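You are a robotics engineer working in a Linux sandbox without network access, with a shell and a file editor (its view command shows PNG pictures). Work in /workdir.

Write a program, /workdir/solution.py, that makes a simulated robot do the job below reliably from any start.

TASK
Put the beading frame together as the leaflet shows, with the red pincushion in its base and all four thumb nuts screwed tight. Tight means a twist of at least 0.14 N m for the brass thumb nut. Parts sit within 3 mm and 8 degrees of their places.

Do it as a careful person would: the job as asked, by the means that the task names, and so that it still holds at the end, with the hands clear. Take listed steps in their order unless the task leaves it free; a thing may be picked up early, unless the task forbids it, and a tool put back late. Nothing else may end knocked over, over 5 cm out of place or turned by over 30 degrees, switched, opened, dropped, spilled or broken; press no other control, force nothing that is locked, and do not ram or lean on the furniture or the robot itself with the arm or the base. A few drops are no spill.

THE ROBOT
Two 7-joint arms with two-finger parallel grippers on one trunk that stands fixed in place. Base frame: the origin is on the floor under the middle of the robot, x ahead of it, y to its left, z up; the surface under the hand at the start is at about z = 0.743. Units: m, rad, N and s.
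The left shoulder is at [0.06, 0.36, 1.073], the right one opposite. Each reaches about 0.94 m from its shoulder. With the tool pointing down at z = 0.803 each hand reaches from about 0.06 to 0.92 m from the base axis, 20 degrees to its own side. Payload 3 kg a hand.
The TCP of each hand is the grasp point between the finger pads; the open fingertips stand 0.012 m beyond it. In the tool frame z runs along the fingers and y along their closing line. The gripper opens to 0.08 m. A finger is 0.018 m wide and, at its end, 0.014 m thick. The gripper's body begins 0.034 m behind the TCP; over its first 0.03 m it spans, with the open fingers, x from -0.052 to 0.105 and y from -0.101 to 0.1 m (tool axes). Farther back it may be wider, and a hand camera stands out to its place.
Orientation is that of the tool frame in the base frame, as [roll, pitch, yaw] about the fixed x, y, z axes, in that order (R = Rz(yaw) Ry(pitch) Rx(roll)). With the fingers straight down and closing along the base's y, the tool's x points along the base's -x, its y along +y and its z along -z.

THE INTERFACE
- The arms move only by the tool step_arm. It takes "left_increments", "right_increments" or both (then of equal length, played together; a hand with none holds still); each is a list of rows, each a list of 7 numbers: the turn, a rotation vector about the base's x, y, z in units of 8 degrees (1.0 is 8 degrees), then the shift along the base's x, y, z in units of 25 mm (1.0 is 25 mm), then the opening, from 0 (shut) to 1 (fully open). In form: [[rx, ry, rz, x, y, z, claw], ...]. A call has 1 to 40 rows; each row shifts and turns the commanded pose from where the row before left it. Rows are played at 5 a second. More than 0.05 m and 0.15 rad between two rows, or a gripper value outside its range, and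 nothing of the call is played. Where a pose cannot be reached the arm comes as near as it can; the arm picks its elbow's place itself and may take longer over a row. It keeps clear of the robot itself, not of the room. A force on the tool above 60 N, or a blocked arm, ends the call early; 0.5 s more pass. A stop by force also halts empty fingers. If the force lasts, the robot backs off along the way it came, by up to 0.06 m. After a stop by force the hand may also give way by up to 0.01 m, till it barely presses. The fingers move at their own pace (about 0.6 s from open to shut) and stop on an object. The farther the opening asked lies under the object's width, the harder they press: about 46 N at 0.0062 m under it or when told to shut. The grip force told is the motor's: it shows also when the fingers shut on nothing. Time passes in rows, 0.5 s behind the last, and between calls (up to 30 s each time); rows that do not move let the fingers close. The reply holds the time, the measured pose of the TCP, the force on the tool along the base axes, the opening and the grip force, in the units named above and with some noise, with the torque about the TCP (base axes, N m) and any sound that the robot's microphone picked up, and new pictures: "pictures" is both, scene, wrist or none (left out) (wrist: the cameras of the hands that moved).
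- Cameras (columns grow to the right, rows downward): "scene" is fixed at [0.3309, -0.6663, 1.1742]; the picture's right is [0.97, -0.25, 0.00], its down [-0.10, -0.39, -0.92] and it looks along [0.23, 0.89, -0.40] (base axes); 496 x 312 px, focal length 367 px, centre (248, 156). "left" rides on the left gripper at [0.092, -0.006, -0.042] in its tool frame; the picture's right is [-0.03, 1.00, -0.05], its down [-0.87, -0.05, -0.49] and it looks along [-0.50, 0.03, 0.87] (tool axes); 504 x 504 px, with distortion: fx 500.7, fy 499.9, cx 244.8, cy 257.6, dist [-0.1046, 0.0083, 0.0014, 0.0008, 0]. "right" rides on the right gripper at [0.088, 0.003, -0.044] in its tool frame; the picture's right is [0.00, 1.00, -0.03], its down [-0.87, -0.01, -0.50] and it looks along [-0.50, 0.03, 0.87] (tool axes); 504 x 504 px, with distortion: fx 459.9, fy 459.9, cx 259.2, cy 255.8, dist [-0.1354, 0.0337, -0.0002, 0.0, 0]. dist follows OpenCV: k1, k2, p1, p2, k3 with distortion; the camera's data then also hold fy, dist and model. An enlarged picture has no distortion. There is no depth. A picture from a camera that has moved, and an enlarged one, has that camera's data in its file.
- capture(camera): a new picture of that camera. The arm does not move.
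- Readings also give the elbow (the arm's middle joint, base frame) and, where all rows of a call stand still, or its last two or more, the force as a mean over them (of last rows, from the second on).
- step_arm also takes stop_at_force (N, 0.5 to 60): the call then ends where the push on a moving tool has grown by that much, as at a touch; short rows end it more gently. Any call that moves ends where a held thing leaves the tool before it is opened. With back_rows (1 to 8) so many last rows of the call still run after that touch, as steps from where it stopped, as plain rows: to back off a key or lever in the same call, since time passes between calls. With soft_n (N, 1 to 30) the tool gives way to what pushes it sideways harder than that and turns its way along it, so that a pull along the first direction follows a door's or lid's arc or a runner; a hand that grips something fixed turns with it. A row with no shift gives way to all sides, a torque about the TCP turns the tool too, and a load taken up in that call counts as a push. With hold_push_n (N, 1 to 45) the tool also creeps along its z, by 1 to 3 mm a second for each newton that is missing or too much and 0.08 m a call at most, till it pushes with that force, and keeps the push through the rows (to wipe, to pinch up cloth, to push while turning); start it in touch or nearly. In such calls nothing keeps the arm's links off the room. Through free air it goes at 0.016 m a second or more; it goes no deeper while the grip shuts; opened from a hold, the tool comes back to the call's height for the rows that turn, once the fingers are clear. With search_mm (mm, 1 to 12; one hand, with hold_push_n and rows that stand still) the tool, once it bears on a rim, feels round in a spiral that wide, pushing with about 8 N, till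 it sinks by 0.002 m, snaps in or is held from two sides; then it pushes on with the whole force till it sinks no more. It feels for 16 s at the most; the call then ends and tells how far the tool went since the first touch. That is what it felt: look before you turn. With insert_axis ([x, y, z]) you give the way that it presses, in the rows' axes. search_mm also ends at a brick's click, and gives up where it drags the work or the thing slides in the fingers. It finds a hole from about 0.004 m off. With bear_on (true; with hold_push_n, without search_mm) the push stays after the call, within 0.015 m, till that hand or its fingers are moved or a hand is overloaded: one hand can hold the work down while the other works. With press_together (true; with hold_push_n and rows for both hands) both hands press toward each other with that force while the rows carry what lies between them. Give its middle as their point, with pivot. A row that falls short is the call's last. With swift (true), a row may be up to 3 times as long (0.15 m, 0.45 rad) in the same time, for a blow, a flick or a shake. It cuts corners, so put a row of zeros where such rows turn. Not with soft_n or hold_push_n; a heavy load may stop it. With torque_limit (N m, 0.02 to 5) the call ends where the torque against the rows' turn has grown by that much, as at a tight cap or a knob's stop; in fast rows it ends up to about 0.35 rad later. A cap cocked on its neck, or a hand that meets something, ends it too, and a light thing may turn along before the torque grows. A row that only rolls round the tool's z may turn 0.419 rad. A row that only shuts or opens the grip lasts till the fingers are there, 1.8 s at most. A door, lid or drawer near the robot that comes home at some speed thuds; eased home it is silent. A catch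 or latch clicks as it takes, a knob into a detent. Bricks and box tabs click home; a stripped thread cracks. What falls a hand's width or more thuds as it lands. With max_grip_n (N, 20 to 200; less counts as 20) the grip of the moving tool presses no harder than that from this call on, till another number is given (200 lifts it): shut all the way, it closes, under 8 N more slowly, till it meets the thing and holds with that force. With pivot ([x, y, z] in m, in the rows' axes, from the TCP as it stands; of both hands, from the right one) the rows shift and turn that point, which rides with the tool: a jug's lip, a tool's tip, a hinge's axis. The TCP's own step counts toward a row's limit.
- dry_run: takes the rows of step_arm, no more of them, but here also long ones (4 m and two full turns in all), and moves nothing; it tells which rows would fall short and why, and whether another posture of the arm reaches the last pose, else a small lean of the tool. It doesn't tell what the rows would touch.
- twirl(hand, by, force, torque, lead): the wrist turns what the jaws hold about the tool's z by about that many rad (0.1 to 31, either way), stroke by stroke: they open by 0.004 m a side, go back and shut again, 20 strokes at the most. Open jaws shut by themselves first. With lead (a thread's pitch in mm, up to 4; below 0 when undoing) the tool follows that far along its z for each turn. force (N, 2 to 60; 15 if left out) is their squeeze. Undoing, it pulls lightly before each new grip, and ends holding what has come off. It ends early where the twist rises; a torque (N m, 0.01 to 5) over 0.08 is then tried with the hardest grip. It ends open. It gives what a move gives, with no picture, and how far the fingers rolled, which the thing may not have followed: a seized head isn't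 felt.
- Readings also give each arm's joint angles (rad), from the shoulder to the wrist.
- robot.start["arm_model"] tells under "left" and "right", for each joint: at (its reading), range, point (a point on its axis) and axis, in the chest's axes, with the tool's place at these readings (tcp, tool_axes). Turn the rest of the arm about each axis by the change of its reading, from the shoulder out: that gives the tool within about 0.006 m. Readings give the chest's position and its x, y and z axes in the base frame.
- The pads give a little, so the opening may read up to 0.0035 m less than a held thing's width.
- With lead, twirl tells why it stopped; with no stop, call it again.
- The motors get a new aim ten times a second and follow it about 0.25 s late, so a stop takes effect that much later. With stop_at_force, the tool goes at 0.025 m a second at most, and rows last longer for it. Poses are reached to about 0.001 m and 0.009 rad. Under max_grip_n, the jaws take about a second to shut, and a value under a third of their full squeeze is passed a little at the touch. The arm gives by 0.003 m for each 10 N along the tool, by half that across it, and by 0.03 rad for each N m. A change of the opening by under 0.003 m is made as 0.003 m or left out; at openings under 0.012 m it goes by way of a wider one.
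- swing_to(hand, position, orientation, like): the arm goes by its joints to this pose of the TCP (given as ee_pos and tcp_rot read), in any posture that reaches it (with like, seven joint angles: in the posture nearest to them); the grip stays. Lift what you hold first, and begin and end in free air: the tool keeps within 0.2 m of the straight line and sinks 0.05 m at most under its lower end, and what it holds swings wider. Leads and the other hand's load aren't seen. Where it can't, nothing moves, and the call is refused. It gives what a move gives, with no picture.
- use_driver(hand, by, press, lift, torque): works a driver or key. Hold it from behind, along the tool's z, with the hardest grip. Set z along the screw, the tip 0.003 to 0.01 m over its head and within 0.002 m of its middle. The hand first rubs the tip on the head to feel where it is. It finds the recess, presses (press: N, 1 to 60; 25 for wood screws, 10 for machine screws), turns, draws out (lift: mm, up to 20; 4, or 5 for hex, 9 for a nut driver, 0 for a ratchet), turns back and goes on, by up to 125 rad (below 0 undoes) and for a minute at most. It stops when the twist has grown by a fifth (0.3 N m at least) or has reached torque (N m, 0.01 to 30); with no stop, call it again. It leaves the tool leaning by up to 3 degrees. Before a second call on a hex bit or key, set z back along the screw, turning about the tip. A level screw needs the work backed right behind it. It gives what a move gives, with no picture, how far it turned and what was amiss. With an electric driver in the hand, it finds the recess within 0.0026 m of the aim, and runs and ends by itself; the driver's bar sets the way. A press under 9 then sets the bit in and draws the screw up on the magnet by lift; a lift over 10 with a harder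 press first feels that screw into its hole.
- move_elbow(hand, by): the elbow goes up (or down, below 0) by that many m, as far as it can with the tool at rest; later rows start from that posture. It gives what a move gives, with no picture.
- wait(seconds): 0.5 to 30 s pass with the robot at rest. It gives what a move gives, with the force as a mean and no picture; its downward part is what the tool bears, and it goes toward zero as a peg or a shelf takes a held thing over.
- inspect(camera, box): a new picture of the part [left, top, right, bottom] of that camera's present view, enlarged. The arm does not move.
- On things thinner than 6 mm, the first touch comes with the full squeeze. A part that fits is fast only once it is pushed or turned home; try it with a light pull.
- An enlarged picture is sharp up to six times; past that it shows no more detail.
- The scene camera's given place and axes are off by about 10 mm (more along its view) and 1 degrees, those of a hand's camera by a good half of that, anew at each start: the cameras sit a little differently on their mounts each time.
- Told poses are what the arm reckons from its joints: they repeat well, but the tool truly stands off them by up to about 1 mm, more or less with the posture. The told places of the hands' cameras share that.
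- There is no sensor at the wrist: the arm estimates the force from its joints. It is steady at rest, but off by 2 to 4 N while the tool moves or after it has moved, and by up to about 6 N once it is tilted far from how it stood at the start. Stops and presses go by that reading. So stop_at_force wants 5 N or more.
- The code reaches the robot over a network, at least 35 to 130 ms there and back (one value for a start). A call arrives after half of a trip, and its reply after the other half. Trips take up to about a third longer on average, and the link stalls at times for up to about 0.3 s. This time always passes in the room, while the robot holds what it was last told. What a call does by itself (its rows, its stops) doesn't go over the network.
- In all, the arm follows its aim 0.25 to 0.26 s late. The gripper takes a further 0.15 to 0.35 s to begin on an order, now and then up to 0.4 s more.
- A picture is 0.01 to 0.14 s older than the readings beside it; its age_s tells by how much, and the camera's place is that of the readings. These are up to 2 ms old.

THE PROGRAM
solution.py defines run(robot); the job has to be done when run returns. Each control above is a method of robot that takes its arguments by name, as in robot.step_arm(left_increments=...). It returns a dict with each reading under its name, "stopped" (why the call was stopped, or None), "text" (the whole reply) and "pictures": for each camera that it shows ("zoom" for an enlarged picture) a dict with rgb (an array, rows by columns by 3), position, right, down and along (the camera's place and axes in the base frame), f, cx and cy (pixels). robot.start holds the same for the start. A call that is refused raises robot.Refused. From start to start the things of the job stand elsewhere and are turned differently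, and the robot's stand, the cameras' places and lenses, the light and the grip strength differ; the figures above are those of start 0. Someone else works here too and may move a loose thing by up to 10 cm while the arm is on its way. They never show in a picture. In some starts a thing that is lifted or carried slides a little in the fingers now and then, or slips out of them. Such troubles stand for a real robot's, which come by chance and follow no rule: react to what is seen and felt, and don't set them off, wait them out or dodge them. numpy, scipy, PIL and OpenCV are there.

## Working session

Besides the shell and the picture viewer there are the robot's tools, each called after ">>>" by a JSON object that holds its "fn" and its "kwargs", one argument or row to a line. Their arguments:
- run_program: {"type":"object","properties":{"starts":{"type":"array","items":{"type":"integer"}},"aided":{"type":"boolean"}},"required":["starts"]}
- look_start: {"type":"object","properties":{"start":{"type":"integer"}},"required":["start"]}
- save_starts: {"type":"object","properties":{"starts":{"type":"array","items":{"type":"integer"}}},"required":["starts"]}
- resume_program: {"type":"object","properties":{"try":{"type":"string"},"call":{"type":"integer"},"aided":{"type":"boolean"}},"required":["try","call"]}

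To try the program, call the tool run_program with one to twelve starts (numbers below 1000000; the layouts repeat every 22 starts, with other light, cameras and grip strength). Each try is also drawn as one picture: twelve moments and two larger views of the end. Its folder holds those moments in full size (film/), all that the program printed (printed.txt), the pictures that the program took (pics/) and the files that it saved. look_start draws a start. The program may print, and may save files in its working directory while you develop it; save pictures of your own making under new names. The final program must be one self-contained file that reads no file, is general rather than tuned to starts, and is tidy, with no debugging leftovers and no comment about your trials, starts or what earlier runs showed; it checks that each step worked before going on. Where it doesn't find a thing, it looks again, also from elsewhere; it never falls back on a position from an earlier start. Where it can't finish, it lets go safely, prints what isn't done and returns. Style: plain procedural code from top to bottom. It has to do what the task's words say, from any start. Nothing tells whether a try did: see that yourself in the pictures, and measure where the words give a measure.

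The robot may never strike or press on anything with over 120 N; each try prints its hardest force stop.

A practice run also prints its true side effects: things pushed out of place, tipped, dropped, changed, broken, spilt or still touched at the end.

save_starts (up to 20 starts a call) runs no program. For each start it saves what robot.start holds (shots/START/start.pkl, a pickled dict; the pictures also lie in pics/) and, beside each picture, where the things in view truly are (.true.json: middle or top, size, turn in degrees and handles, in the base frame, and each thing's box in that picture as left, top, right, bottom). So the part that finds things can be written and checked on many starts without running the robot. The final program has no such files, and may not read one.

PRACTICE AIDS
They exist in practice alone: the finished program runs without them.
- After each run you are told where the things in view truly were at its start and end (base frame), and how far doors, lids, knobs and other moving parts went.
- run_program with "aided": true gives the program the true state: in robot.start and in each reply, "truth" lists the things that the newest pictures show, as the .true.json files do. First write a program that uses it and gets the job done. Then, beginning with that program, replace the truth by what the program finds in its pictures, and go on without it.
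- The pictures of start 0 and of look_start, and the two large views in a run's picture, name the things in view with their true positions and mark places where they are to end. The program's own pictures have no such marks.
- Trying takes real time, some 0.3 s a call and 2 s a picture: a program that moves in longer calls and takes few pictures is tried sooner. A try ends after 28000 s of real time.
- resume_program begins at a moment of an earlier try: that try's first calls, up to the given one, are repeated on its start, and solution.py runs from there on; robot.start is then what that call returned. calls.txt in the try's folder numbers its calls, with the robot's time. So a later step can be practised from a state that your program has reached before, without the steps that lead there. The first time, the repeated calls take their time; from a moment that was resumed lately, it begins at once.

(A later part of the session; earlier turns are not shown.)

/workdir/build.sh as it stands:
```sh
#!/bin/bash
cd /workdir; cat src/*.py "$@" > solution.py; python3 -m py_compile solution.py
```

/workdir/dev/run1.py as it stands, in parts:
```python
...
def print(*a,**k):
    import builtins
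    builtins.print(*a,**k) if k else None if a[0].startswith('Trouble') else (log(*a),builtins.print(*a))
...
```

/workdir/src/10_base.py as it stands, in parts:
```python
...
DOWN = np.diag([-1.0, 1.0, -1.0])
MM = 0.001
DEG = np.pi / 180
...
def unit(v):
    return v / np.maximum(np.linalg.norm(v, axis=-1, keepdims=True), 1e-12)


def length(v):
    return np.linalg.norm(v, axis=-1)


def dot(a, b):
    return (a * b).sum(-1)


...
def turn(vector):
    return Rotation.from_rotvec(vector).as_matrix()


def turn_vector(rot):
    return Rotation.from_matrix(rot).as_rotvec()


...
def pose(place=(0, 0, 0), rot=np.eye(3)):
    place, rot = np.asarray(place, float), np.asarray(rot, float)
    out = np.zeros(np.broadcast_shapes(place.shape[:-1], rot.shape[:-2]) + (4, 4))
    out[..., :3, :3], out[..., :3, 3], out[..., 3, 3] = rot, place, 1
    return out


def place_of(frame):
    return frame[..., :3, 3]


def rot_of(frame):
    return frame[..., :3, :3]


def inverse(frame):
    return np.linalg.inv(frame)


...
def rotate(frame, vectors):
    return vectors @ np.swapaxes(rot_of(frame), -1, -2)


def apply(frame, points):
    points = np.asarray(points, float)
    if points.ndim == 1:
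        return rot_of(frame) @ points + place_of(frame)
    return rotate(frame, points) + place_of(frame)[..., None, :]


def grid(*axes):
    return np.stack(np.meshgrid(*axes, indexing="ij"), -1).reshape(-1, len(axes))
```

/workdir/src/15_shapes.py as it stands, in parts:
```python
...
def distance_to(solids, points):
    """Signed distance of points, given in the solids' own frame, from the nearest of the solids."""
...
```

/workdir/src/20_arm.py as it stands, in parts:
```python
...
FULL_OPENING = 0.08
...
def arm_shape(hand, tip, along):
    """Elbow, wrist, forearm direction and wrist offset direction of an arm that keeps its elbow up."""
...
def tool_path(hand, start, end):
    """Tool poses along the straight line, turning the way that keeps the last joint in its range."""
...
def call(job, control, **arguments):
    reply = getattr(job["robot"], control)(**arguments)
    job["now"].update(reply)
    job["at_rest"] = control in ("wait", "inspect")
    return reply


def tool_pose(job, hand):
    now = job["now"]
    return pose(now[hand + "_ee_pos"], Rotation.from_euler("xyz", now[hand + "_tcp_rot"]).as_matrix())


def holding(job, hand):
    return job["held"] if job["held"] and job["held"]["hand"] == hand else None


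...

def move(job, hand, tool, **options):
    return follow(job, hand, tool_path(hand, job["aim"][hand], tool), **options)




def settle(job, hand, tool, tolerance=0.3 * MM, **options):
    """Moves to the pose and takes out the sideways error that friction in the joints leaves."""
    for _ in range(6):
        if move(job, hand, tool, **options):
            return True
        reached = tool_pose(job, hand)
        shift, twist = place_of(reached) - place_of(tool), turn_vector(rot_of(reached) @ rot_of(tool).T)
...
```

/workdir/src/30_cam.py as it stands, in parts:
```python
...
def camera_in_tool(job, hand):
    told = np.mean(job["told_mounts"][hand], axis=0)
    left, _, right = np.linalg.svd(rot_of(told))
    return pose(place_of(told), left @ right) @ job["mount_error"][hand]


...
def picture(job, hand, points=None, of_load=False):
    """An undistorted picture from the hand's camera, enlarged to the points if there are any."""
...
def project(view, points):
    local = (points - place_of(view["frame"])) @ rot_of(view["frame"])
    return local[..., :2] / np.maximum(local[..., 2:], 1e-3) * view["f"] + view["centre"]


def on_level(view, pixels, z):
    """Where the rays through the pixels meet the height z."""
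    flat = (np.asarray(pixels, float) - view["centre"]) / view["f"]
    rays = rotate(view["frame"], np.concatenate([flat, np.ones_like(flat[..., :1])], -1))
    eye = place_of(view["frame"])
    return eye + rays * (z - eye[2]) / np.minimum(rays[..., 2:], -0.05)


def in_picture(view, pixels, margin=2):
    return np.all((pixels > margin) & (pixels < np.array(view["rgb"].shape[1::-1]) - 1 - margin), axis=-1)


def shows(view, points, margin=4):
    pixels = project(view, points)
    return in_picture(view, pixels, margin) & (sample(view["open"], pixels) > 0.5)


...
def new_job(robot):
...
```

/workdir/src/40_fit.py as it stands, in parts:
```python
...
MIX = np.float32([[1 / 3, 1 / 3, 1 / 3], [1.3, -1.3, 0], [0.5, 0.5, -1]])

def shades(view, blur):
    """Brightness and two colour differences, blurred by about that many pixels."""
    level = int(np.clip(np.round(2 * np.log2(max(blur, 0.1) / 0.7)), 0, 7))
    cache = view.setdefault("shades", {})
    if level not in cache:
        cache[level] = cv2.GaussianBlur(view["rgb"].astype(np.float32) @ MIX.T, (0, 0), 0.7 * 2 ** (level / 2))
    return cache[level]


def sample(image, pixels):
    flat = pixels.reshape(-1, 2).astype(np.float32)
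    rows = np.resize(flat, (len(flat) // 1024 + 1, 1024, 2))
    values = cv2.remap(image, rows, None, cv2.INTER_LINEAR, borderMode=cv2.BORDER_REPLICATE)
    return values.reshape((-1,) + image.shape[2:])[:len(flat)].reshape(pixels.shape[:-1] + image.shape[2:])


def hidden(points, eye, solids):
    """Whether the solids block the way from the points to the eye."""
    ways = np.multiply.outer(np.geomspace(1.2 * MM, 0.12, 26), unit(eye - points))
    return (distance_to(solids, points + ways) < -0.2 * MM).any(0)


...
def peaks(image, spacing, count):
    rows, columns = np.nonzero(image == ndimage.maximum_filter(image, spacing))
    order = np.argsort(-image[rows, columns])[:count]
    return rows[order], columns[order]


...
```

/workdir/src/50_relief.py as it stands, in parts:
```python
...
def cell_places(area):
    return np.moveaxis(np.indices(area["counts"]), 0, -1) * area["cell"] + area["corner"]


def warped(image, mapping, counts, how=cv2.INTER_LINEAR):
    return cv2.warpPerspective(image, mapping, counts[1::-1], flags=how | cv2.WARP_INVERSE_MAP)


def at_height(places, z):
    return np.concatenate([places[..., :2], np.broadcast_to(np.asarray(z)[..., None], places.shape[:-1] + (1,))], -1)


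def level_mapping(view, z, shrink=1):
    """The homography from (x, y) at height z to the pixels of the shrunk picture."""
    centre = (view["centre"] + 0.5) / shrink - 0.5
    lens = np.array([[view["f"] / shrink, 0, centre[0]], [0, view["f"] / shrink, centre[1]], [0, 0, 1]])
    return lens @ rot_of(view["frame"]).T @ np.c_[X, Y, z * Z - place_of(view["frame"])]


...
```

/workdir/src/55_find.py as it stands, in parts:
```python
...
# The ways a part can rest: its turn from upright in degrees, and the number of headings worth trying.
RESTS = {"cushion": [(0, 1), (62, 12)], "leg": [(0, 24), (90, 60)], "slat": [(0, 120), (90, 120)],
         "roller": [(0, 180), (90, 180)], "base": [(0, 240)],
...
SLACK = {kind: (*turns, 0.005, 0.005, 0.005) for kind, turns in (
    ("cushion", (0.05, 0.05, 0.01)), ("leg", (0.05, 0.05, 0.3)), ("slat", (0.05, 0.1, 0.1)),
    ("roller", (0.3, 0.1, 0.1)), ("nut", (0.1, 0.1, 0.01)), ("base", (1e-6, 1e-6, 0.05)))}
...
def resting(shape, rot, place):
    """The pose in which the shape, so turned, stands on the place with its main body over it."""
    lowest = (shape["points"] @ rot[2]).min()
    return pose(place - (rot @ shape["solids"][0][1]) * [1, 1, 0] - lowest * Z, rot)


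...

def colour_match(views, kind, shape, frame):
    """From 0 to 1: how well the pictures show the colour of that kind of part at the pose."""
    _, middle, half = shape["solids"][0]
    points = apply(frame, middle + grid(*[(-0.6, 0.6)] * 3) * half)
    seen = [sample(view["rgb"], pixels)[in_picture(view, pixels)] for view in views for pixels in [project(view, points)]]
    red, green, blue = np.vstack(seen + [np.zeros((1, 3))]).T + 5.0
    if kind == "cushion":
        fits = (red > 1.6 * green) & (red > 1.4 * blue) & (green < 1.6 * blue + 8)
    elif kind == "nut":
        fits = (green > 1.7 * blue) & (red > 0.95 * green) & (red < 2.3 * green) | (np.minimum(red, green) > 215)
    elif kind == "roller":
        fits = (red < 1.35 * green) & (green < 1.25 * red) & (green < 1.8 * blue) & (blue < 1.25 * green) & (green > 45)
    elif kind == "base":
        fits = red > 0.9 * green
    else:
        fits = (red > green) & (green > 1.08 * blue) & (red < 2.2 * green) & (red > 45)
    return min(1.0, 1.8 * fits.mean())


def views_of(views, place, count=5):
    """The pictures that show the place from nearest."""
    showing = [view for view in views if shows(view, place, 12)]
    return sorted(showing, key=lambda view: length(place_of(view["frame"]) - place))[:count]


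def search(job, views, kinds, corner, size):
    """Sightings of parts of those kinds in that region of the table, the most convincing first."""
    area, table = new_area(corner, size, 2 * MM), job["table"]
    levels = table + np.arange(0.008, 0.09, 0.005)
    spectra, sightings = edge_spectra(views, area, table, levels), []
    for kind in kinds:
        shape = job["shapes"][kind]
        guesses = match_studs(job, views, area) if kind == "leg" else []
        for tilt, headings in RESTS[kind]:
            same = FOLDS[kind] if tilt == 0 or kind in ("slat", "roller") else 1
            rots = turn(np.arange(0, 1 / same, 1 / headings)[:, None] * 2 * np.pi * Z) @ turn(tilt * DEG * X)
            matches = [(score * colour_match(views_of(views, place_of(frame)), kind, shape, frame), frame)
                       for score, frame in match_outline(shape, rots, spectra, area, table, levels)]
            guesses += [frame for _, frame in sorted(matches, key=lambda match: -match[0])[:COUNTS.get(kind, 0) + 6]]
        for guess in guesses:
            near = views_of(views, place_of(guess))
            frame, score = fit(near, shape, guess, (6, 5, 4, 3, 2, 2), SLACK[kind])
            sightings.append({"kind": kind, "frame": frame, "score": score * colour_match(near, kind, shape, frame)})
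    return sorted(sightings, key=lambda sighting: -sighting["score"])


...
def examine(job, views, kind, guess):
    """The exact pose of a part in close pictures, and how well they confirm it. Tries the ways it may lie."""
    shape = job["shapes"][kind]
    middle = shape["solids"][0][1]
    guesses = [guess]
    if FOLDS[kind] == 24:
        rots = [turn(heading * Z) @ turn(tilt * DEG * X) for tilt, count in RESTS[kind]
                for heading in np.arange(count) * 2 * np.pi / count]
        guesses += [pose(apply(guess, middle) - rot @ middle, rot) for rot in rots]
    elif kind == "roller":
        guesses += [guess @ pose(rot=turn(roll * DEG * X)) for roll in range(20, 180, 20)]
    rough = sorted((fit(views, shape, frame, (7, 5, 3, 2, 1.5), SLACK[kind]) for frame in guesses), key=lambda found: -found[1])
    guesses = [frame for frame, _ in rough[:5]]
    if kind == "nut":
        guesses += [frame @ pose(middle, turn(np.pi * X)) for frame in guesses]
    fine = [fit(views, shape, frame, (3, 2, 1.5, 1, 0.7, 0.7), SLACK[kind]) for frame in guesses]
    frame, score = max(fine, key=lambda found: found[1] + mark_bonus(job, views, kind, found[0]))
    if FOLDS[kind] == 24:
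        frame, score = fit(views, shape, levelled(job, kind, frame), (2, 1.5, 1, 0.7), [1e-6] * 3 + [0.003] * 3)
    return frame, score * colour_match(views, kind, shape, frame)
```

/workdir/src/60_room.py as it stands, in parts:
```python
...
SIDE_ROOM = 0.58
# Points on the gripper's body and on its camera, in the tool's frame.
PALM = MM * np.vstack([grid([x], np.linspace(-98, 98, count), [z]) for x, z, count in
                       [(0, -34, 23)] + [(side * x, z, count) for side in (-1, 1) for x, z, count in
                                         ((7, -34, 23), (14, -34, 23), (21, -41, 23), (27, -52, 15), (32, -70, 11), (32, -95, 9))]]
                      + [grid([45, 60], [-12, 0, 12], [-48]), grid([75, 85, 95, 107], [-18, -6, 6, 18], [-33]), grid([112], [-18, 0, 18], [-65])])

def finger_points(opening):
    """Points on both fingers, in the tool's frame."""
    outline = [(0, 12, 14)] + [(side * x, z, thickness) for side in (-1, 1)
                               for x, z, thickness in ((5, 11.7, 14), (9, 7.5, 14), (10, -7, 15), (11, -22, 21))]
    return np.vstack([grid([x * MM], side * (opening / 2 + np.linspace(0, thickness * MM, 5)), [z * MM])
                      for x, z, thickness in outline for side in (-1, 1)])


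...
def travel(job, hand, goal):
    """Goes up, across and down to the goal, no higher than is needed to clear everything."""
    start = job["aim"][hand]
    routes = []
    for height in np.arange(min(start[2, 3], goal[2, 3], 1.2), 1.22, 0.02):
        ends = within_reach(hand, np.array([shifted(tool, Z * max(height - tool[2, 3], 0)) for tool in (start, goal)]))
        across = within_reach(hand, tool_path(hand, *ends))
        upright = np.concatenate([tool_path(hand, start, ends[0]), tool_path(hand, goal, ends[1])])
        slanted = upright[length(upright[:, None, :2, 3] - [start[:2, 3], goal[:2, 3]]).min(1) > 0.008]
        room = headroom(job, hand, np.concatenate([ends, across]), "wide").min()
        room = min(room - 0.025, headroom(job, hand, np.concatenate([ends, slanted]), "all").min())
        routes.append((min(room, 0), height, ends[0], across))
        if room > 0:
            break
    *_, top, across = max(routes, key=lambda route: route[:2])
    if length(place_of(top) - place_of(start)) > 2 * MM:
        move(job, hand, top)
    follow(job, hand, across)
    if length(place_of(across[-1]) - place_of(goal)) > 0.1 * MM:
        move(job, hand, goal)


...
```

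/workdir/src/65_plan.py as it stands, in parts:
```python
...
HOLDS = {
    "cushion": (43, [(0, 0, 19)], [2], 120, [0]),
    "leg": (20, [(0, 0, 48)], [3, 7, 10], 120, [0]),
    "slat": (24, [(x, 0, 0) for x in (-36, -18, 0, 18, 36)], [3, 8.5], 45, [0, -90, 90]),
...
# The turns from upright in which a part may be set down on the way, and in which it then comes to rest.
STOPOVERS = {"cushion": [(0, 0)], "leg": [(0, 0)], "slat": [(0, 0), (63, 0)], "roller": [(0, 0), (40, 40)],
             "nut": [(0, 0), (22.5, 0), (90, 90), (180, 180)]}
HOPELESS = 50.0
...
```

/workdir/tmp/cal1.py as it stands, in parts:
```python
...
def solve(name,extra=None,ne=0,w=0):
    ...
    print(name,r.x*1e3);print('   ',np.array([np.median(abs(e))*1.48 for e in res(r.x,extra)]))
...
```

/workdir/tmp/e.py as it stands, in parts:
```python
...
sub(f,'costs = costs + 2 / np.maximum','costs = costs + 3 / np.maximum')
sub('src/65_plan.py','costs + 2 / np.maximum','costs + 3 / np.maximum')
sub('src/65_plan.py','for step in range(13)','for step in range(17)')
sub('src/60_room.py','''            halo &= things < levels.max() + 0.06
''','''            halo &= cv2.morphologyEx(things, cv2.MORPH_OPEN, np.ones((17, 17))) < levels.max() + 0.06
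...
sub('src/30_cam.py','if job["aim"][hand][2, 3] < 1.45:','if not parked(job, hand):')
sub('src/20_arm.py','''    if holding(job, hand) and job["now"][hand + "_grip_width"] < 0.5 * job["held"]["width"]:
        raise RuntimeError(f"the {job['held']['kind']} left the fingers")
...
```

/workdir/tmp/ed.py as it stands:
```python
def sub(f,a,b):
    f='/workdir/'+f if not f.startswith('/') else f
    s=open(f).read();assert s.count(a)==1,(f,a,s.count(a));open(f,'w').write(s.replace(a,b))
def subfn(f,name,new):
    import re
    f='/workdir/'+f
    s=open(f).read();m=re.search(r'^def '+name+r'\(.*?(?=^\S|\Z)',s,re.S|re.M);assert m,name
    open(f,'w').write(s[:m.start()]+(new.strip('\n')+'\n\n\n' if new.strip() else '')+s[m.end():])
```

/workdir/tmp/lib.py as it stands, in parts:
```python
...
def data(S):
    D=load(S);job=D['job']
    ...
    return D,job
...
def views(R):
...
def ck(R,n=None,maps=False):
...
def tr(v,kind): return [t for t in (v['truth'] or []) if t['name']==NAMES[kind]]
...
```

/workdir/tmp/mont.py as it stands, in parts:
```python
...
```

```bash
cd /workdir && cat > dev/e3.py <<'E'

def run(robot):
    job=new_job(robot);ims=[]
    c=np.array([.55,.18,1.15])
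    move(job,'left',pose(c,DOWN))
    move(job,'right',pose([.55,-.25,1.15],DOWN))
    eye=np.array([.55,-.2,1.12]);al=unit(c+.05*Z-eye);r=unit(np.cross(al,Z));fr=pose(eye,np.c_[r,np.cross(al,r),al])
    move(job,'right',fr@inverse(camera_in_tool(job,'right')),exact=False)
    for a in (0,-.8,-1.57,.8):
        move(job,'left',pose(c,turn(a*Z)@DOWN),exact=False)
        t=tool_pose(job,'left');v=picture(job,'right',apply(t,np.vstack([PALM,finger_points(.08),-.06*X])))
        im=v['rgb'][...,::-1].copy()
        for q in project(v,apply(t,PALM)): cv2.circle(im,tuple(np.int32(q).tolist()),1,(0,255,0),-1)
        for q in project(v,apply(t,MM*np.array([[-52,0,-42],[-52,0,-64],[-38,0,-44]]))): cv2.circle(im,tuple(np.int32(q).tolist()),3,(0,0,255),-1)
        ims.append(cv2.resize(im,(560,560)))
    cv2.imwrite('g.png',np.vstack([np.hstack(ims[:2]),np.hstack(ims[2:])]))
E
./build.sh dev/e3.py
```

```text
(no output)
```

>>> {"fn": "resume_program", "kwargs": {
  "try": "018_start0",
  "call": 1,
  "aided": true
}}

```text
start 0: the program crashed; ended at 2 s after 0 calls; force stops 0; side effects: none; picture: runs/019_start0/film.png
truly, at the start (base frame, m): red pincushion middle [0.76, -0.07, 0.766], turned 88.0 degrees; frame leg middle [0.702, -0.054, 0.796], turned 71.0 degrees; frame leg middle [0.685, -0.103, 0.796], turned 157.0 degrees; frame leg middle [0.652, -0.037, 0.796], turned 174.0 degrees; frame leg middle [0.635, -0.086, 0.796], turned 71.0 degrees; side slat middle [0.535, 0.36, 0.767], turned 92.0 degrees; taped roller middle [0.552, 0.452, 0.772], turned -174.0 degrees; side slat middle [0.551, 0.411, 0.767], turned 95.0 degrees; taped roller middle [0.544, 0.505, 0.772], turned 4.0 degrees; brass thumb nut middle [0.48, 0.132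, 0.75], turned -179.0 degrees; brass thumb nut middle [0.535, -0.239, 0.75], turned 47.0 degrees; brass thumb nut middle [0.478, -0.137, 0.75], turned -8.0 degrees; brass thumb nut middle [0.706, -0.192, 0.759], turned 176.0 degrees; leg block middle [0.636, -0.059, 0.753], turned -109.0 degrees; nut board middle [0.655, -0.215, 0.748], turned -93.0 degrees; spray bottle middle [0.895, -0.238, 0.878], turned -68.0 degrees
truly, at the end (base frame, m): red pincushion middle [0.76, -0.07, 0.766], turned 88.0 degrees; frame leg middle [0.702, -0.054, 0.796], turned 71.0 degrees; frame leg middle [0.685, -0.103, 0.796], turned 157.0 degrees; frame leg middle [0.652, -0.037, 0.796], turned 174.0 degrees; frame leg middle [0.635, -0.086, 0.796], turned 71.0 degrees; side slat middle [0.535, 0.36, 0.767], turned 92.0 degrees; taped roller middle [0.552, 0.452, 0.772], turned -174.0 degrees; side slat middle [0.551, 0.411, 0.767], turned 95.0 degrees; taped roller middle [0.544, 0.505, 0.772], turned 4.0 degrees; brass thumb nut middle [0.48, 0.132, 0.75], turned -179.0 degrees; brass thumb nut middle [0.535, -0.239, 0.75], turned 47.0 degrees; brass thumb nut middle [0.478, -0.137, 0.75], turned -8.0 degrees; brass thumb nut middle [0.706, -0.192, 0.759], turned 176.0 degrees; leg block middle [0.636, -0.059, 0.753], turned -109.0 degrees; nut board middle [0.655, -0.215, 0.748], turned -93.0 degrees; spray bottle middle [0.895, -0.238, 0.878], turned -68.0 degrees
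Traceback (most recent call last):
  File "solution.py", line 1799, in run
    job=new_job(robot);ims=[]
  File "solution.py", line 485, in new_job
    job["told_mounts"] = {hand: [inverse(job["aim"][hand]) @ told_frame(job["lens"][hand])] for hand in HANDS}
                                                                        ~~~~~~~~~~~^^^^^^
KeyError: 'left'
```

>>> {"fn": "run_program", "kwargs": {
  "starts": [17],
  "aided": true
}}

```text
start 17: the program ran to its end; ended at 24 s after 15 calls; force stops 0; side effects: none; picture: runs/020_start17/film.png
truly, at the start (base frame, m): 
truly, at the end (base frame, m):
```

View /workdir/runs/020_start17/g.png

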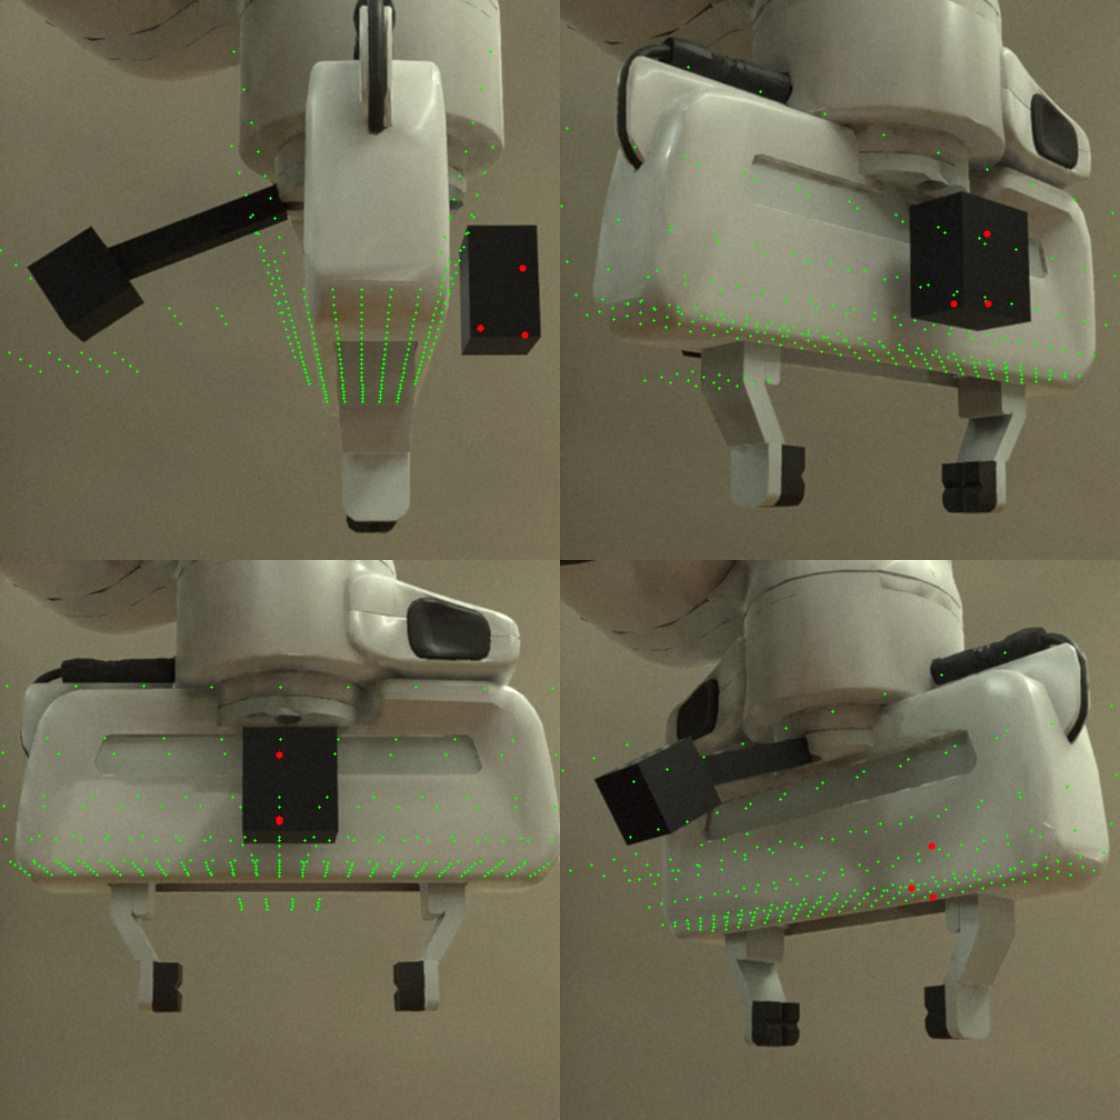

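```bash
cd /workdir && cat > tmp/fix1.py <<'E'
from ed import *
import re
# --- gripper
sub('src/60_room.py','''# Points on the gripper's body and on its camera, in the tool's frame.''','''# Points on the gripper's body, on its camera and on the box opposite, in the tool's frame.''')
sub('src/60_room.py','''+ [grid([45, 60], [-12, 0, 12], [-48]), grid([75, 85, 95, 107], [-18, -6, 6, 18], [-33]), grid([112], [-18, 0, 18], [-65])])''',
'''+ [grid([48, 64], [-8, 8], [-58]), grid([78, 88, 99], [-18, -6, 6, 18], [-36]), grid([112], [-18, 0, 18], [-55]),
                         grid([-32, -43, -53], [-15, -5, 5, 15], [-41]), grid([-53], [-15, -5, 5, 15], [-60, -80])])''')
# --- arm
subfn('src/20_arm.py','follow','''
def apart(one, two):
    return length(place_of(one) - place_of(two)) > 0.006 or length(turn_vector(rot_of(one) @ rot_of(two).T)) > 0.06


def follow(job, hand, path, exact=True, **options):
    """Plays the tool poses as rows. Tells whether a stop that the options ask for ended the move."""
    rows, last = [], job["aim"][hand]
    for tool in path:
        twist, shift = turn_vector(rot_of(tool) @ rot_of(last).T), place_of(tool) - place_of(last)
        only_rolls = length(shift) + length(np.cross(twist, tool[:3, 2])) < 1e-9
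        parts = int(max(length(twist) / (0.4 if only_rolls else 0.14), length(shift) / 0.045)) + 1
        rows += [[*(twist / (8 * DEG) / parts), *(shift / 0.025 / parts), job["opening"][hand] / FULL_OPENING]] * parts
        last = tool
    for first in range(0, len(rows), 40):
        stopped = call(job, "step_arm", **{hand + "_increments": np.round(rows[first:first + 40], 7).tolist()}, **options)["stopped"]
        if stopped:
            break
    reached = tool_pose(job, hand)
    job["aim"][hand] = reached if stopped or apart(reached, last) or "hold_push_n" in options else last
    if (held := holding(job, hand)) and (job["now"][hand + "_grip_width"] < 0.5 * held["width"] or "left the tool" in str(stopped)):
        job.update(held=None, last_seen=place_of(reached), searches=0)
        job["opening"][hand] = FULL_OPENING
        raise RuntimeError(f"the {held['kind']} left the fingers")
    if (stopped or exact and apart(reached, last)) and not options.keys() & {"stop_at_force", "torque_limit", "hold_push_n"}:
        raise RuntimeError(f"the {hand} hand did not get there: {stopped or 'out of reach'}")
    return bool(stopped)
''')
subfn('src/20_arm.py','move','''
def move(job, hand, tool, **options):
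    return follow(job, hand, tool_path(hand, job["aim"][hand], tool), **options)


def lift_elbow(job, hand):
    """Brings the elbow back up if it has swung out, since reach and clearance are planned with it up."""
    tool = job["aim"][hand]
    if job["now"][hand + "_elbow"][2] < arm_shape(hand, place_of(tool), tool[:3, 2])[0][2] - 0.022:
        call(job, "move_elbow", hand=hand, by=0.4)
        job["aim"][hand] = tool_pose(job, hand)
''')
sub('src/60_room.py','''    follow(job, hand, across)
    if length(place_of(across[-1]) - place_of(goal)) > 0.1 * MM:
        move(job, hand, goal)
''','''    follow(job, hand, across, exact=False)
    lift_elbow(job, hand)
    if apart(job["aim"][hand], across[-1]):
        move(job, hand, across[-1])
    if not np.allclose(job["aim"][hand], goal, atol=1e-4):
        move(job, hand, goal)
''')
# --- memory
subfn('src/40_fit.py','shades','''
def shades(view, blur):
    """Brightness and two colour differences, blurred by about that many pixels."""
    level = int(np.clip(np.round(2 * np.log2(max(blur, 0.1) / 0.7)), 0, 7))
    cache = view.setdefault("shades", {})
    if level not in cache:
        cache[level] = cv2.GaussianBlur(cv2.transform(np.float32(view["rgb"]), MIX), (0, 0), 0.7 * 2 ** (level / 2))
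    return cache[level]
''')
# --- cushion
f='src/55_find.py'
sub(f,'"cushion": [(0, 1), (62, 12)]','"cushion": [(0, 1), (67, 16), (180, 1)]')
sub(f,'("cushion", (0.05, 0.05, 0.01))','("cushion", (0.1, 0.1, 0.01))')
sub(f,'''def colour_match(views, kind, shape, frame):''','''def redness(view):
    red, green, blue = cv2.split(np.log(np.float32(view["rgb"]) + 10))
    return np.clip((red - green - 0.5 * abs(green - blue) - 0.35) / 0.3, 0, 1) * view["open"]


def match_red(job, views, area):
    """The middles of the round red things that the pictures share."""
    rises, scores = np.array([0.015, 0.025, 0.035, 0.047]), []
    images = [np.dstack([redness(view), view["open"]]) for view in views]
    for rise in rises:
        total = sum(warped(image, level_mapping(view, job["table"] + rise) @ area["mapping"], area["counts"]) for view, image in zip(views, images))
        share = total[..., 0] / (total[..., 1] + 0.5)
        scores.append(cv2.GaussianBlur(share, (0, 0), 6) - 1.3 * cv2.GaussianBlur(share, (0, 0), 15))
    best, level = np.max(scores, axis=0), np.argmax(scores, axis=0)
    return [at_height(cell_places(area)[cell], job["table"] + rises[level[cell]]) for cell in zip(*peaks(best, 21, 5)) if best[cell] > 0.08]


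def red_middle(views, place):
    """Where the lines of sight to the middles of the red patches round the place meet."""
    for _ in range(3):
        sums, pull = 0.02 * np.eye(3), 0.02 * place
        for view in views:
            eye, red = place_of(view["frame"]), redness(view)
            pixels = np.argwhere(red > 0.5)[:, ::-1]
            pixels = pixels[length(pixels - project(view, place)) < 0.03 * view["f"] / length(place - eye)]
            if len(pixels) > 20:
                sight = unit(on_level(view, (pixels.min(0) + pixels.max(0) + 2 * pixels.mean(0)) / 4, place[2]) - eye)
                sums, pull = sums + np.eye(3) - np.outer(sight, sight), pull + eye - dot(eye, sight) * sight
        place = np.linalg.solve(sums, pull)
    return place


def colour_match(views, kind, shape, frame):''')
sub(f,'''    points = apply(frame, middle + grid(*[(-0.6, 0.6)] * 3) * half)
    seen = [sample(view["rgb"], pixels)[in_picture(view, pixels)] for view in views for pixels in [project(view, points)]]
    red, green, blue = np.vstack(seen + [np.zeros((1, 3))]).T + 5.0
''','''    points, seen = middle + grid(*[(-0.6, 0.6)] * 3) * half, [np.zeros((1, 3))]
    for view in views:
        pixels = project(view, apply(frame, points))
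        covered = kind == "cushion" and hidden(points, apply(inverse(frame), place_of(view["frame"])), shape["solids"][1:])
        seen.append(sample(view["rgb"], pixels)[in_picture(view, pixels) > covered])
    red, green, blue = np.vstack(seen).T + 5.0
''')
sub(f,'''    for kind in kinds:
        shape = job["shapes"][kind]
        guesses = match_studs''','''    for place in match_red(job, views, area) if "cushion" in kinds else ():
        if near := views_of(views, place, 4):
            sightings.append(dict(zip(("frame", "score"), examine(job, near, "cushion", pose(place - 0.019 * Z))), kind="cushion"))
    for kind in [kind for kind in kinds if kind != "cushion"]:
        shape = job["shapes"][kind]
        guesses = match_studs''')
sub(f,'''        guesses += [pose(apply(guess, middle) - rot @ middle, rot) for rot in rots]''','''        place = red_middle(views, apply(guess, middle)) if kind == "cushion" else apply(guess, middle)
        guesses += [pose(place - rot @ middle, rot) for rot in rots]''')
f='src/65_plan.py'
sub(f,'[2], 120, [0]),\n    "leg"','[2], 180, [0]),\n    "leg"')
sub(f,'STOPOVERS = {"cushion": [(0, 0)], "leg": [(0, 0)], "slat": [(0, 0), (63, 0)], "roller": [(0, 0), (40, 40)],\n             "nut"','STOPOVERS = {"cushion": [(67, 67), (90, 67)], "leg": [(0, 0), (90, 90)], "slat": [(0, 0), (63, 0)],\n             "roller": [(0, 0), (40, 40)], "nut"')
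E
cd tmp && python3 fix1.py && cat d1.py p1.py && cat > c3.py <<'E'
from lib import *
for S,sets in((1,[[110,113,116,119],range(135,172)]),(6,[[110,113,118,121],range(137,168),[227,230,233,236]]),(8,[[134,137,140,143],range(156,184)]),(15,[[124,127,130,133],range(147,187),[257,260,264,268]])):
    V=views(f'017_start{S}');job=ck(f'017_start{S}')
    t=[tr(v,'cushion')[0] for v in V.values() if tr(v,'cushion')][-1];c=np.array(t['centre'])
    for ns in sets:
        L=[V[n] for n in ns if n in V];t0=time.time()
        R=search(job,L,['cushion'],*(((0.22,-0.7),(0.8,1.6)) if len(L)>5 else (c[:2]-.2,(.512,.512))))
        print(S,len(L),'%.1fs'%(time.time()-t0),[('%.2f'%r['score'],round(np.arccos(r['frame'][2,2].clip(-1,1))/DEG),round(length(apply(r['frame'],Z*.009)-c)*1e3,1)) for r in R])
E
python3 c3.py
```

```text
exec(open('/workdir/tmp/lib.py').read())
def one(S):
    D,job=data(S);t=time.time();L=search(job,D['survey'],COUNTS,(.22,-.66),(.8,1.5));L=distinct(job,L,[{'kind':'base','frame':job['base']}]);o=f'{S} {time.time()-t:.0f}s'
    pickle.dump(L,open(f'tmp/L{S}.pkl','wb'))
    for k in COUNTS:
        K=[p for p in L if p['kind']==k]
        o+=' |'+k[:1]+' '+' '.join(('%s%.0f%s'%('' if terr(job,D['truth'],p)[1]<13 else 'X',p['score']*100,'t%.0f'%(np.arccos(p['frame'][2,2])/DEG) if p['frame'][2,2]<.97 else '')) for p in K[:COUNTS[k]+1])
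    return o+'\n'
if __name__=='__main__':
    import multiprocessing as M
    cv2.setNumThreads(1)
    print(''.join(M.Pool(2).map(one,list(map(int,sys.argv[1:])))))
exec(open('/workdir/tmp/lib.py').read())
def prep(S):
    D,job=data(S);L=pickle.load(open(f'tmp/L{S}.pkl','rb'))
    job['loose']=[p for k in COUNTS for p in [p for p in L if p['kind']==k][:COUNTS[k]]]
    for n,c,vs in D['near']:
        if n=='nut':
            p=min(job['loose'],key=lambda p:length(middle_of(job,p)-c));p['frame']=examine(job,vs,'nut',p['frame'])[0];p['ok']=1
    for p in job['loose']:
        if p['kind']=='nut' and 'ok' not in p: p['frame']=pose(place_of(p['frame']))
        p['frame']=levelled(job,p['kind'],p['frame'])
    job['seats']=list_seats(job['scale']);job['held']=None
    if os.path.exists(f'tmp/M{S}.pkl'): job['things']=pickle.load(open(f'tmp/M{S}.pkl','rb'))
    else: map_things(job,D['survey']);pickle.dump(job['things'],open(f'tmp/M{S}.pkl','wb'))
    job['grasps']={k:list_grasps(job,k) for k in COUNTS};job['maps']=obstacles(job)
    return D,job
def one(S):
    D,job=prep(S);o=f'{S}:';t=time.time()
    for it in range(5):
        P=plan_clearing(job)
        if not P: break
        o+=' (clear %s%s %.1f)'%(P['part']['kind'][0],P['hand'][0],P['cost']);P['part']['frame']=P['stopover'][1];job['maps']=obstacles(job)
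    for k in COUNTS:
        for it in range(12):
            seats=[s for s in job['seats'] if s['kind']==k and not s['filled']]
            if not seats: break
            try: P=plan_move(job,[p for p in job['loose'] if p['kind']==k],seats)
            except RuntimeError as e: o+=f' [{e}]';break
            o+=' %s%s%.1f/%.0f'%(k[0],P['hand'][0].upper(),P['cost'],np.arccos(min(1,-P['tool'][2,2]))/DEG)
            if P['stopover']: o+='>';P['part']['frame']=P['stopover'][1]
            else: P['seat']['filled']=True;job['loose']=[p for p in job['loose'] if p is not P['part']]
            job['maps']=obstacles(job)
    return o+f' {time.time()-t:.0f}s\n'
if __name__=='__main__':
    import multiprocessing as M
    cv2.setNumThreads(1)
    print(''.join(M.Pool(2).map(one,list(map(int,sys.argv[1:])))))
1 4 1.2s [('0.34', 180, np.float64(7.9))]
1 11 3.0s [('0.47', 62, np.float64(708.3)), ('0.38', 70, np.float64(633.1)), ('0.32', 68, np.float64(569.9)), ('0.25', 0, np.float64(471.4)), ('0.07', 65, np.float64(836.5))]
6 4 1.4s [('0.49', 66, np.float64(0.7)), ('0.15', 0, np.float64(227.9))]
6 9 2.7s [('0.60', 71, np.float64(1.6)), ('0.10', 62, np.float64(332.5))]
6 4 1.2s [('0.51', 67, np.float64(1.0))]
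8 4 1.1s [('0.43', 64, np.float64(1.0))]
8 8 2.6s [('0.48', 63, np.float64(2.8)), ('0.05', 65, np.float64(505.1))]
15 4 1.1s [('0.49', 65, np.float64(2.8))]
15 12 4.0s [('0.57', 68, np.float64(3.3)), ('0.31', 59, np.float64(574.7)), ('0.29', 0, np.float64(690.0)), ('0.28', 66, np.float64(784.2)), ('0.24', 0, np.float64(797.7))]
15 4 1.2s [('0.49', 65, np.float64(0.7))]
```

```bash
cd /workdir/tmp && cat > fix2.py <<'E'
from ed import *
f='src/55_find.py'
sub(f,'("cushion", (0.1, 0.1, 0.01))','("cushion", (0.04, 0.12, 0.01))')
sub(f,'peaks(best, 21, 5)) if best[cell] > 0.08]','peaks(best, 21, 12)) if best[cell] > 0.06]')
sub(f,'''        guesses += [pose(place - rot @ middle, rot) for rot in rots]''','''        guesses += [resting(shape, rot, at_height(place, max(job["table"], place[2] + ((shape["points"] - middle) @ rot[2]).min()))) for rot in rots]''')
sub(f,'''    points, seen = middle + grid(*[(-0.6, 0.6)] * 3) * half, [np.zeros((1, 3))]
    for view in views:
        pixels = project(view, apply(frame, points))
        covered = kind == "cushion" and hidden(points, apply(inverse(frame), place_of(view["frame"])), shape["solids"][1:])
        seen.append(sample(view["rgb"], pixels)[in_picture(view, pixels) > covered])
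    red, green, blue = np.vstack(seen).T + 5.0
    if kind == "cushion":
        fits = (red > 1.6 * green) & (red > 1.4 * blue) & (green < 1.6 * blue + 8)
    elif kind == "nut":''','''    points = apply(frame, middle + grid(*[(-0.6, 0.6)] * 3) * half)
    seen = [sample(view["rgb"], pixels)[in_picture(view, pixels)] for view in views for pixels in [project(view, points)]]
    red, green, blue = np.vstack(seen + [np.zeros((1, 3))]).T + 5.0
    if kind == "nut":''')
sub(f,'''    _, middle, half = shape["solids"][0]
    points = apply(frame, middle + grid''','''    if kind == "cushion":
        return red_match(views, shape, frame)
    _, middle, half = shape["solids"][0]
    points = apply(frame, middle + grid''')
sub(f,'''def colour_match(views, kind, shape, frame):''','''def red_match(views, shape, frame):
    """From 0 to 1: how well the red in the pictures covers the pincushion's ball and nothing else round it."""
    both, either = 0.0, 1.0
    for view in views:
        eye, middle = apply(inverse(frame), place_of(view["frame"])), shape["solids"][0][1]
        rays = unit(middle + rotate(inverse(frame) @ view["frame"], grid(*[np.linspace(-0.033, 0.033, 20)] * 2, [0])) - eye)
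        points = eye + rays * (length(middle - eye) + np.linspace(-0.04, 0.015, 23))[:, None, None]
        ball, wood = (distance_to(solids, points) < 0 for solids in (shape["solids"][:1], shape["solids"][1:]))
        ends = apply(frame, points[-1])
        expected, seen = (ball > np.cumsum(wood, axis=0)).any(0), sample(redness(view), project(view, ends))
        both += np.minimum(expected, seen)[shows(view, ends)].sum()
        either += np.maximum(expected, seen)[shows(view, ends)].sum()
    return float(np.clip((both / either - 0.35) / 0.35, 0, 1))


def colour_match(views, kind, shape, frame):''')
subfn(f,'redness','''
def redness(view):
    if "redness" not in view:
        red, green, blue = cv2.split(np.log(np.float32(view["rgb"]) + 10))
        view["redness"] = np.clip((red - green - 0.5 * abs(green - blue) - 0.35) / 0.3, 0, 1) * view["open"]
    return view["redness"]
''')
E
python3 fix2.py; cat > c3.py <<'E'
from lib import *
import lib
src=open('/workdir/src/55_find.py').read();i=src.index('def red_match');exec(src[i:src.index('def colour_match')].replace('red_match','iou').replace('float(np.clip((both / either - 0.35) / 0.35, 0, 1))','both/either'))
ims=[]
def go(S,job,L,c):
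        t0=time.time()
        R=search(job,L,['cushion'],*(((0.22,-0.7),(0.8,1.6)) if len(L)>5 else (c[:2]-.2,(.512,.512))))
        print(S,len(L),'%.1fs'%(time.time()-t0),len(R),' | '.join('%.2f iou%.2f t%d e%.1f'%(r['score'],iou(views_of(L,place_of(r['frame']),4),job['shapes']['cushion'],r['frame']),np.arccos(r['frame'][2,2].clip(-1,1))/DEG,length(apply(r['frame'],Z*.009)-c)*1e3) for r in R[:3]))
for S,sets in((1,[[110,113,116,119],range(135,172)]),(6,[[110,113,118,121],range(137,168),[227,230,233,236]]),(8,[[134,137,140,143],range(156,184)]),(15,[[124,127,130,133],range(147,187),[257,260,264,268]])):
    V=views(f'017_start{S}');job=ck(f'017_start{S}')
    t=[tr(v,'cushion')[0] for v in V.values() if tr(v,'cushion')][-1];c=np.array(t['centre'])
    for ns in sets: go(S,job,[V[n] for n in ns if n in V],c)
for p in glob.glob('/workdir/tmp/L*.pkl'):
    S=int(p.split('L')[-1][:-4]);D,job=data(S);go(S,job,D['survey'],np.array(D['truth']['red pincushion'][0]['centre']))
E
python3 c3.py
```

```text
1 4 1.1s 1 0.62 iou0.69 t180 e0.2
1 11 6.2s 10 0.23 iou0.48 t180 e0.3 | 0.14 iou0.50 t67 e568.3 | 0.14 iou0.48 t67 e721.1
6 4 1.4s 2 0.50 iou0.74 t66 e0.7 | 0.00 iou0.21 t0 e228.0
6 9 2.4s 2 0.58 iou0.73 t68 e1.2 | 0.00 iou0.15 t66 e331.6
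6 4 1.1s 1 0.51 iou0.73 t66 e1.0
8 4 1.1s 1 0.45 iou0.66 t64 e1.0
8 8 2.6s 2 0.50 iou0.66 t64 e2.9 | 0.00 iou0.14 t65 e504.3
15 4 1.2s 1 0.49 iou0.80 t65 e2.8
15 12 7.2s 12 0.58 iou0.75 t67 e3.2 | 0.14 iou0.46 t66 e762.5 | 0.10 iou0.49 t0 e776.6
15 4 1.2s 1 0.49 iou0.77 t65 e0.7
21 14 4.9s 7 0.65 iou0.75 t0 e0.2 | 0.10 iou0.43 t67 e597.3 | 0.06 iou0.49 t0 e430.8
5 14 4.0s 5 0.62 iou0.79 t0 e1.2 | 0.05 iou0.00 t67 e409.5 | 0.01 iou0.36 t66 e449.8
2 14 3.2s 2 0.59 iou0.76 t0 e1.1 | 0.00 iou0.14 t67 e354.8
7 14 2.8s 2 0.44 iou0.66 t0 e2.2 | 0.00 iou0.14 t67 e208.3
6 14 3.8s 4 0.37 iou0.70 t0 e2.0 | 0.12 iou0.48 t66 e381.4 | 0.00 iou0.15 t68 e268.0
18 14 4.3s 5 0.53 iou0.75 t0 e3.9 | 0.17 iou0.53 t66 e752.4 | 0.00 iou0.11 t66 e414.5
15 14 9.8s 12 0.47 iou0.73 t0 e5.0 | 0.14 iou0.50 t67 e807.2 | 0.09 iou0.46 t0 e730.1
9 14 9.1s 11 0.40 iou0.70 t0 e1.5 | 0.09 iou0.42 t66 e762.5 | 0.07 iou0.43 t65 e584.9
10 14 7.0s 10 0.53 iou0.65 t0 e2.6 | 0.14 iou0.47 t67 e837.4 | 0.10 iou0.46 t66 e799.3
0 14 4.6s 7 0.51 iou0.75 t0 e2.9 | 0.10 iou0.48 t66 e538.1 | 0.00 iou0.35 t65 e609.9
4 14 4.8s 5 0.63 iou0.85 t0 e3.0 | 0.00 iou0.17 t67 e419.8 | 0.00 iou0.30 t67 e389.9
20 14 3.4s 3 0.58 iou0.74 t0 e1.0 | 0.04 iou0.41 t66 e458.1 | 0.00 iou0.14 t67 e465.7
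```

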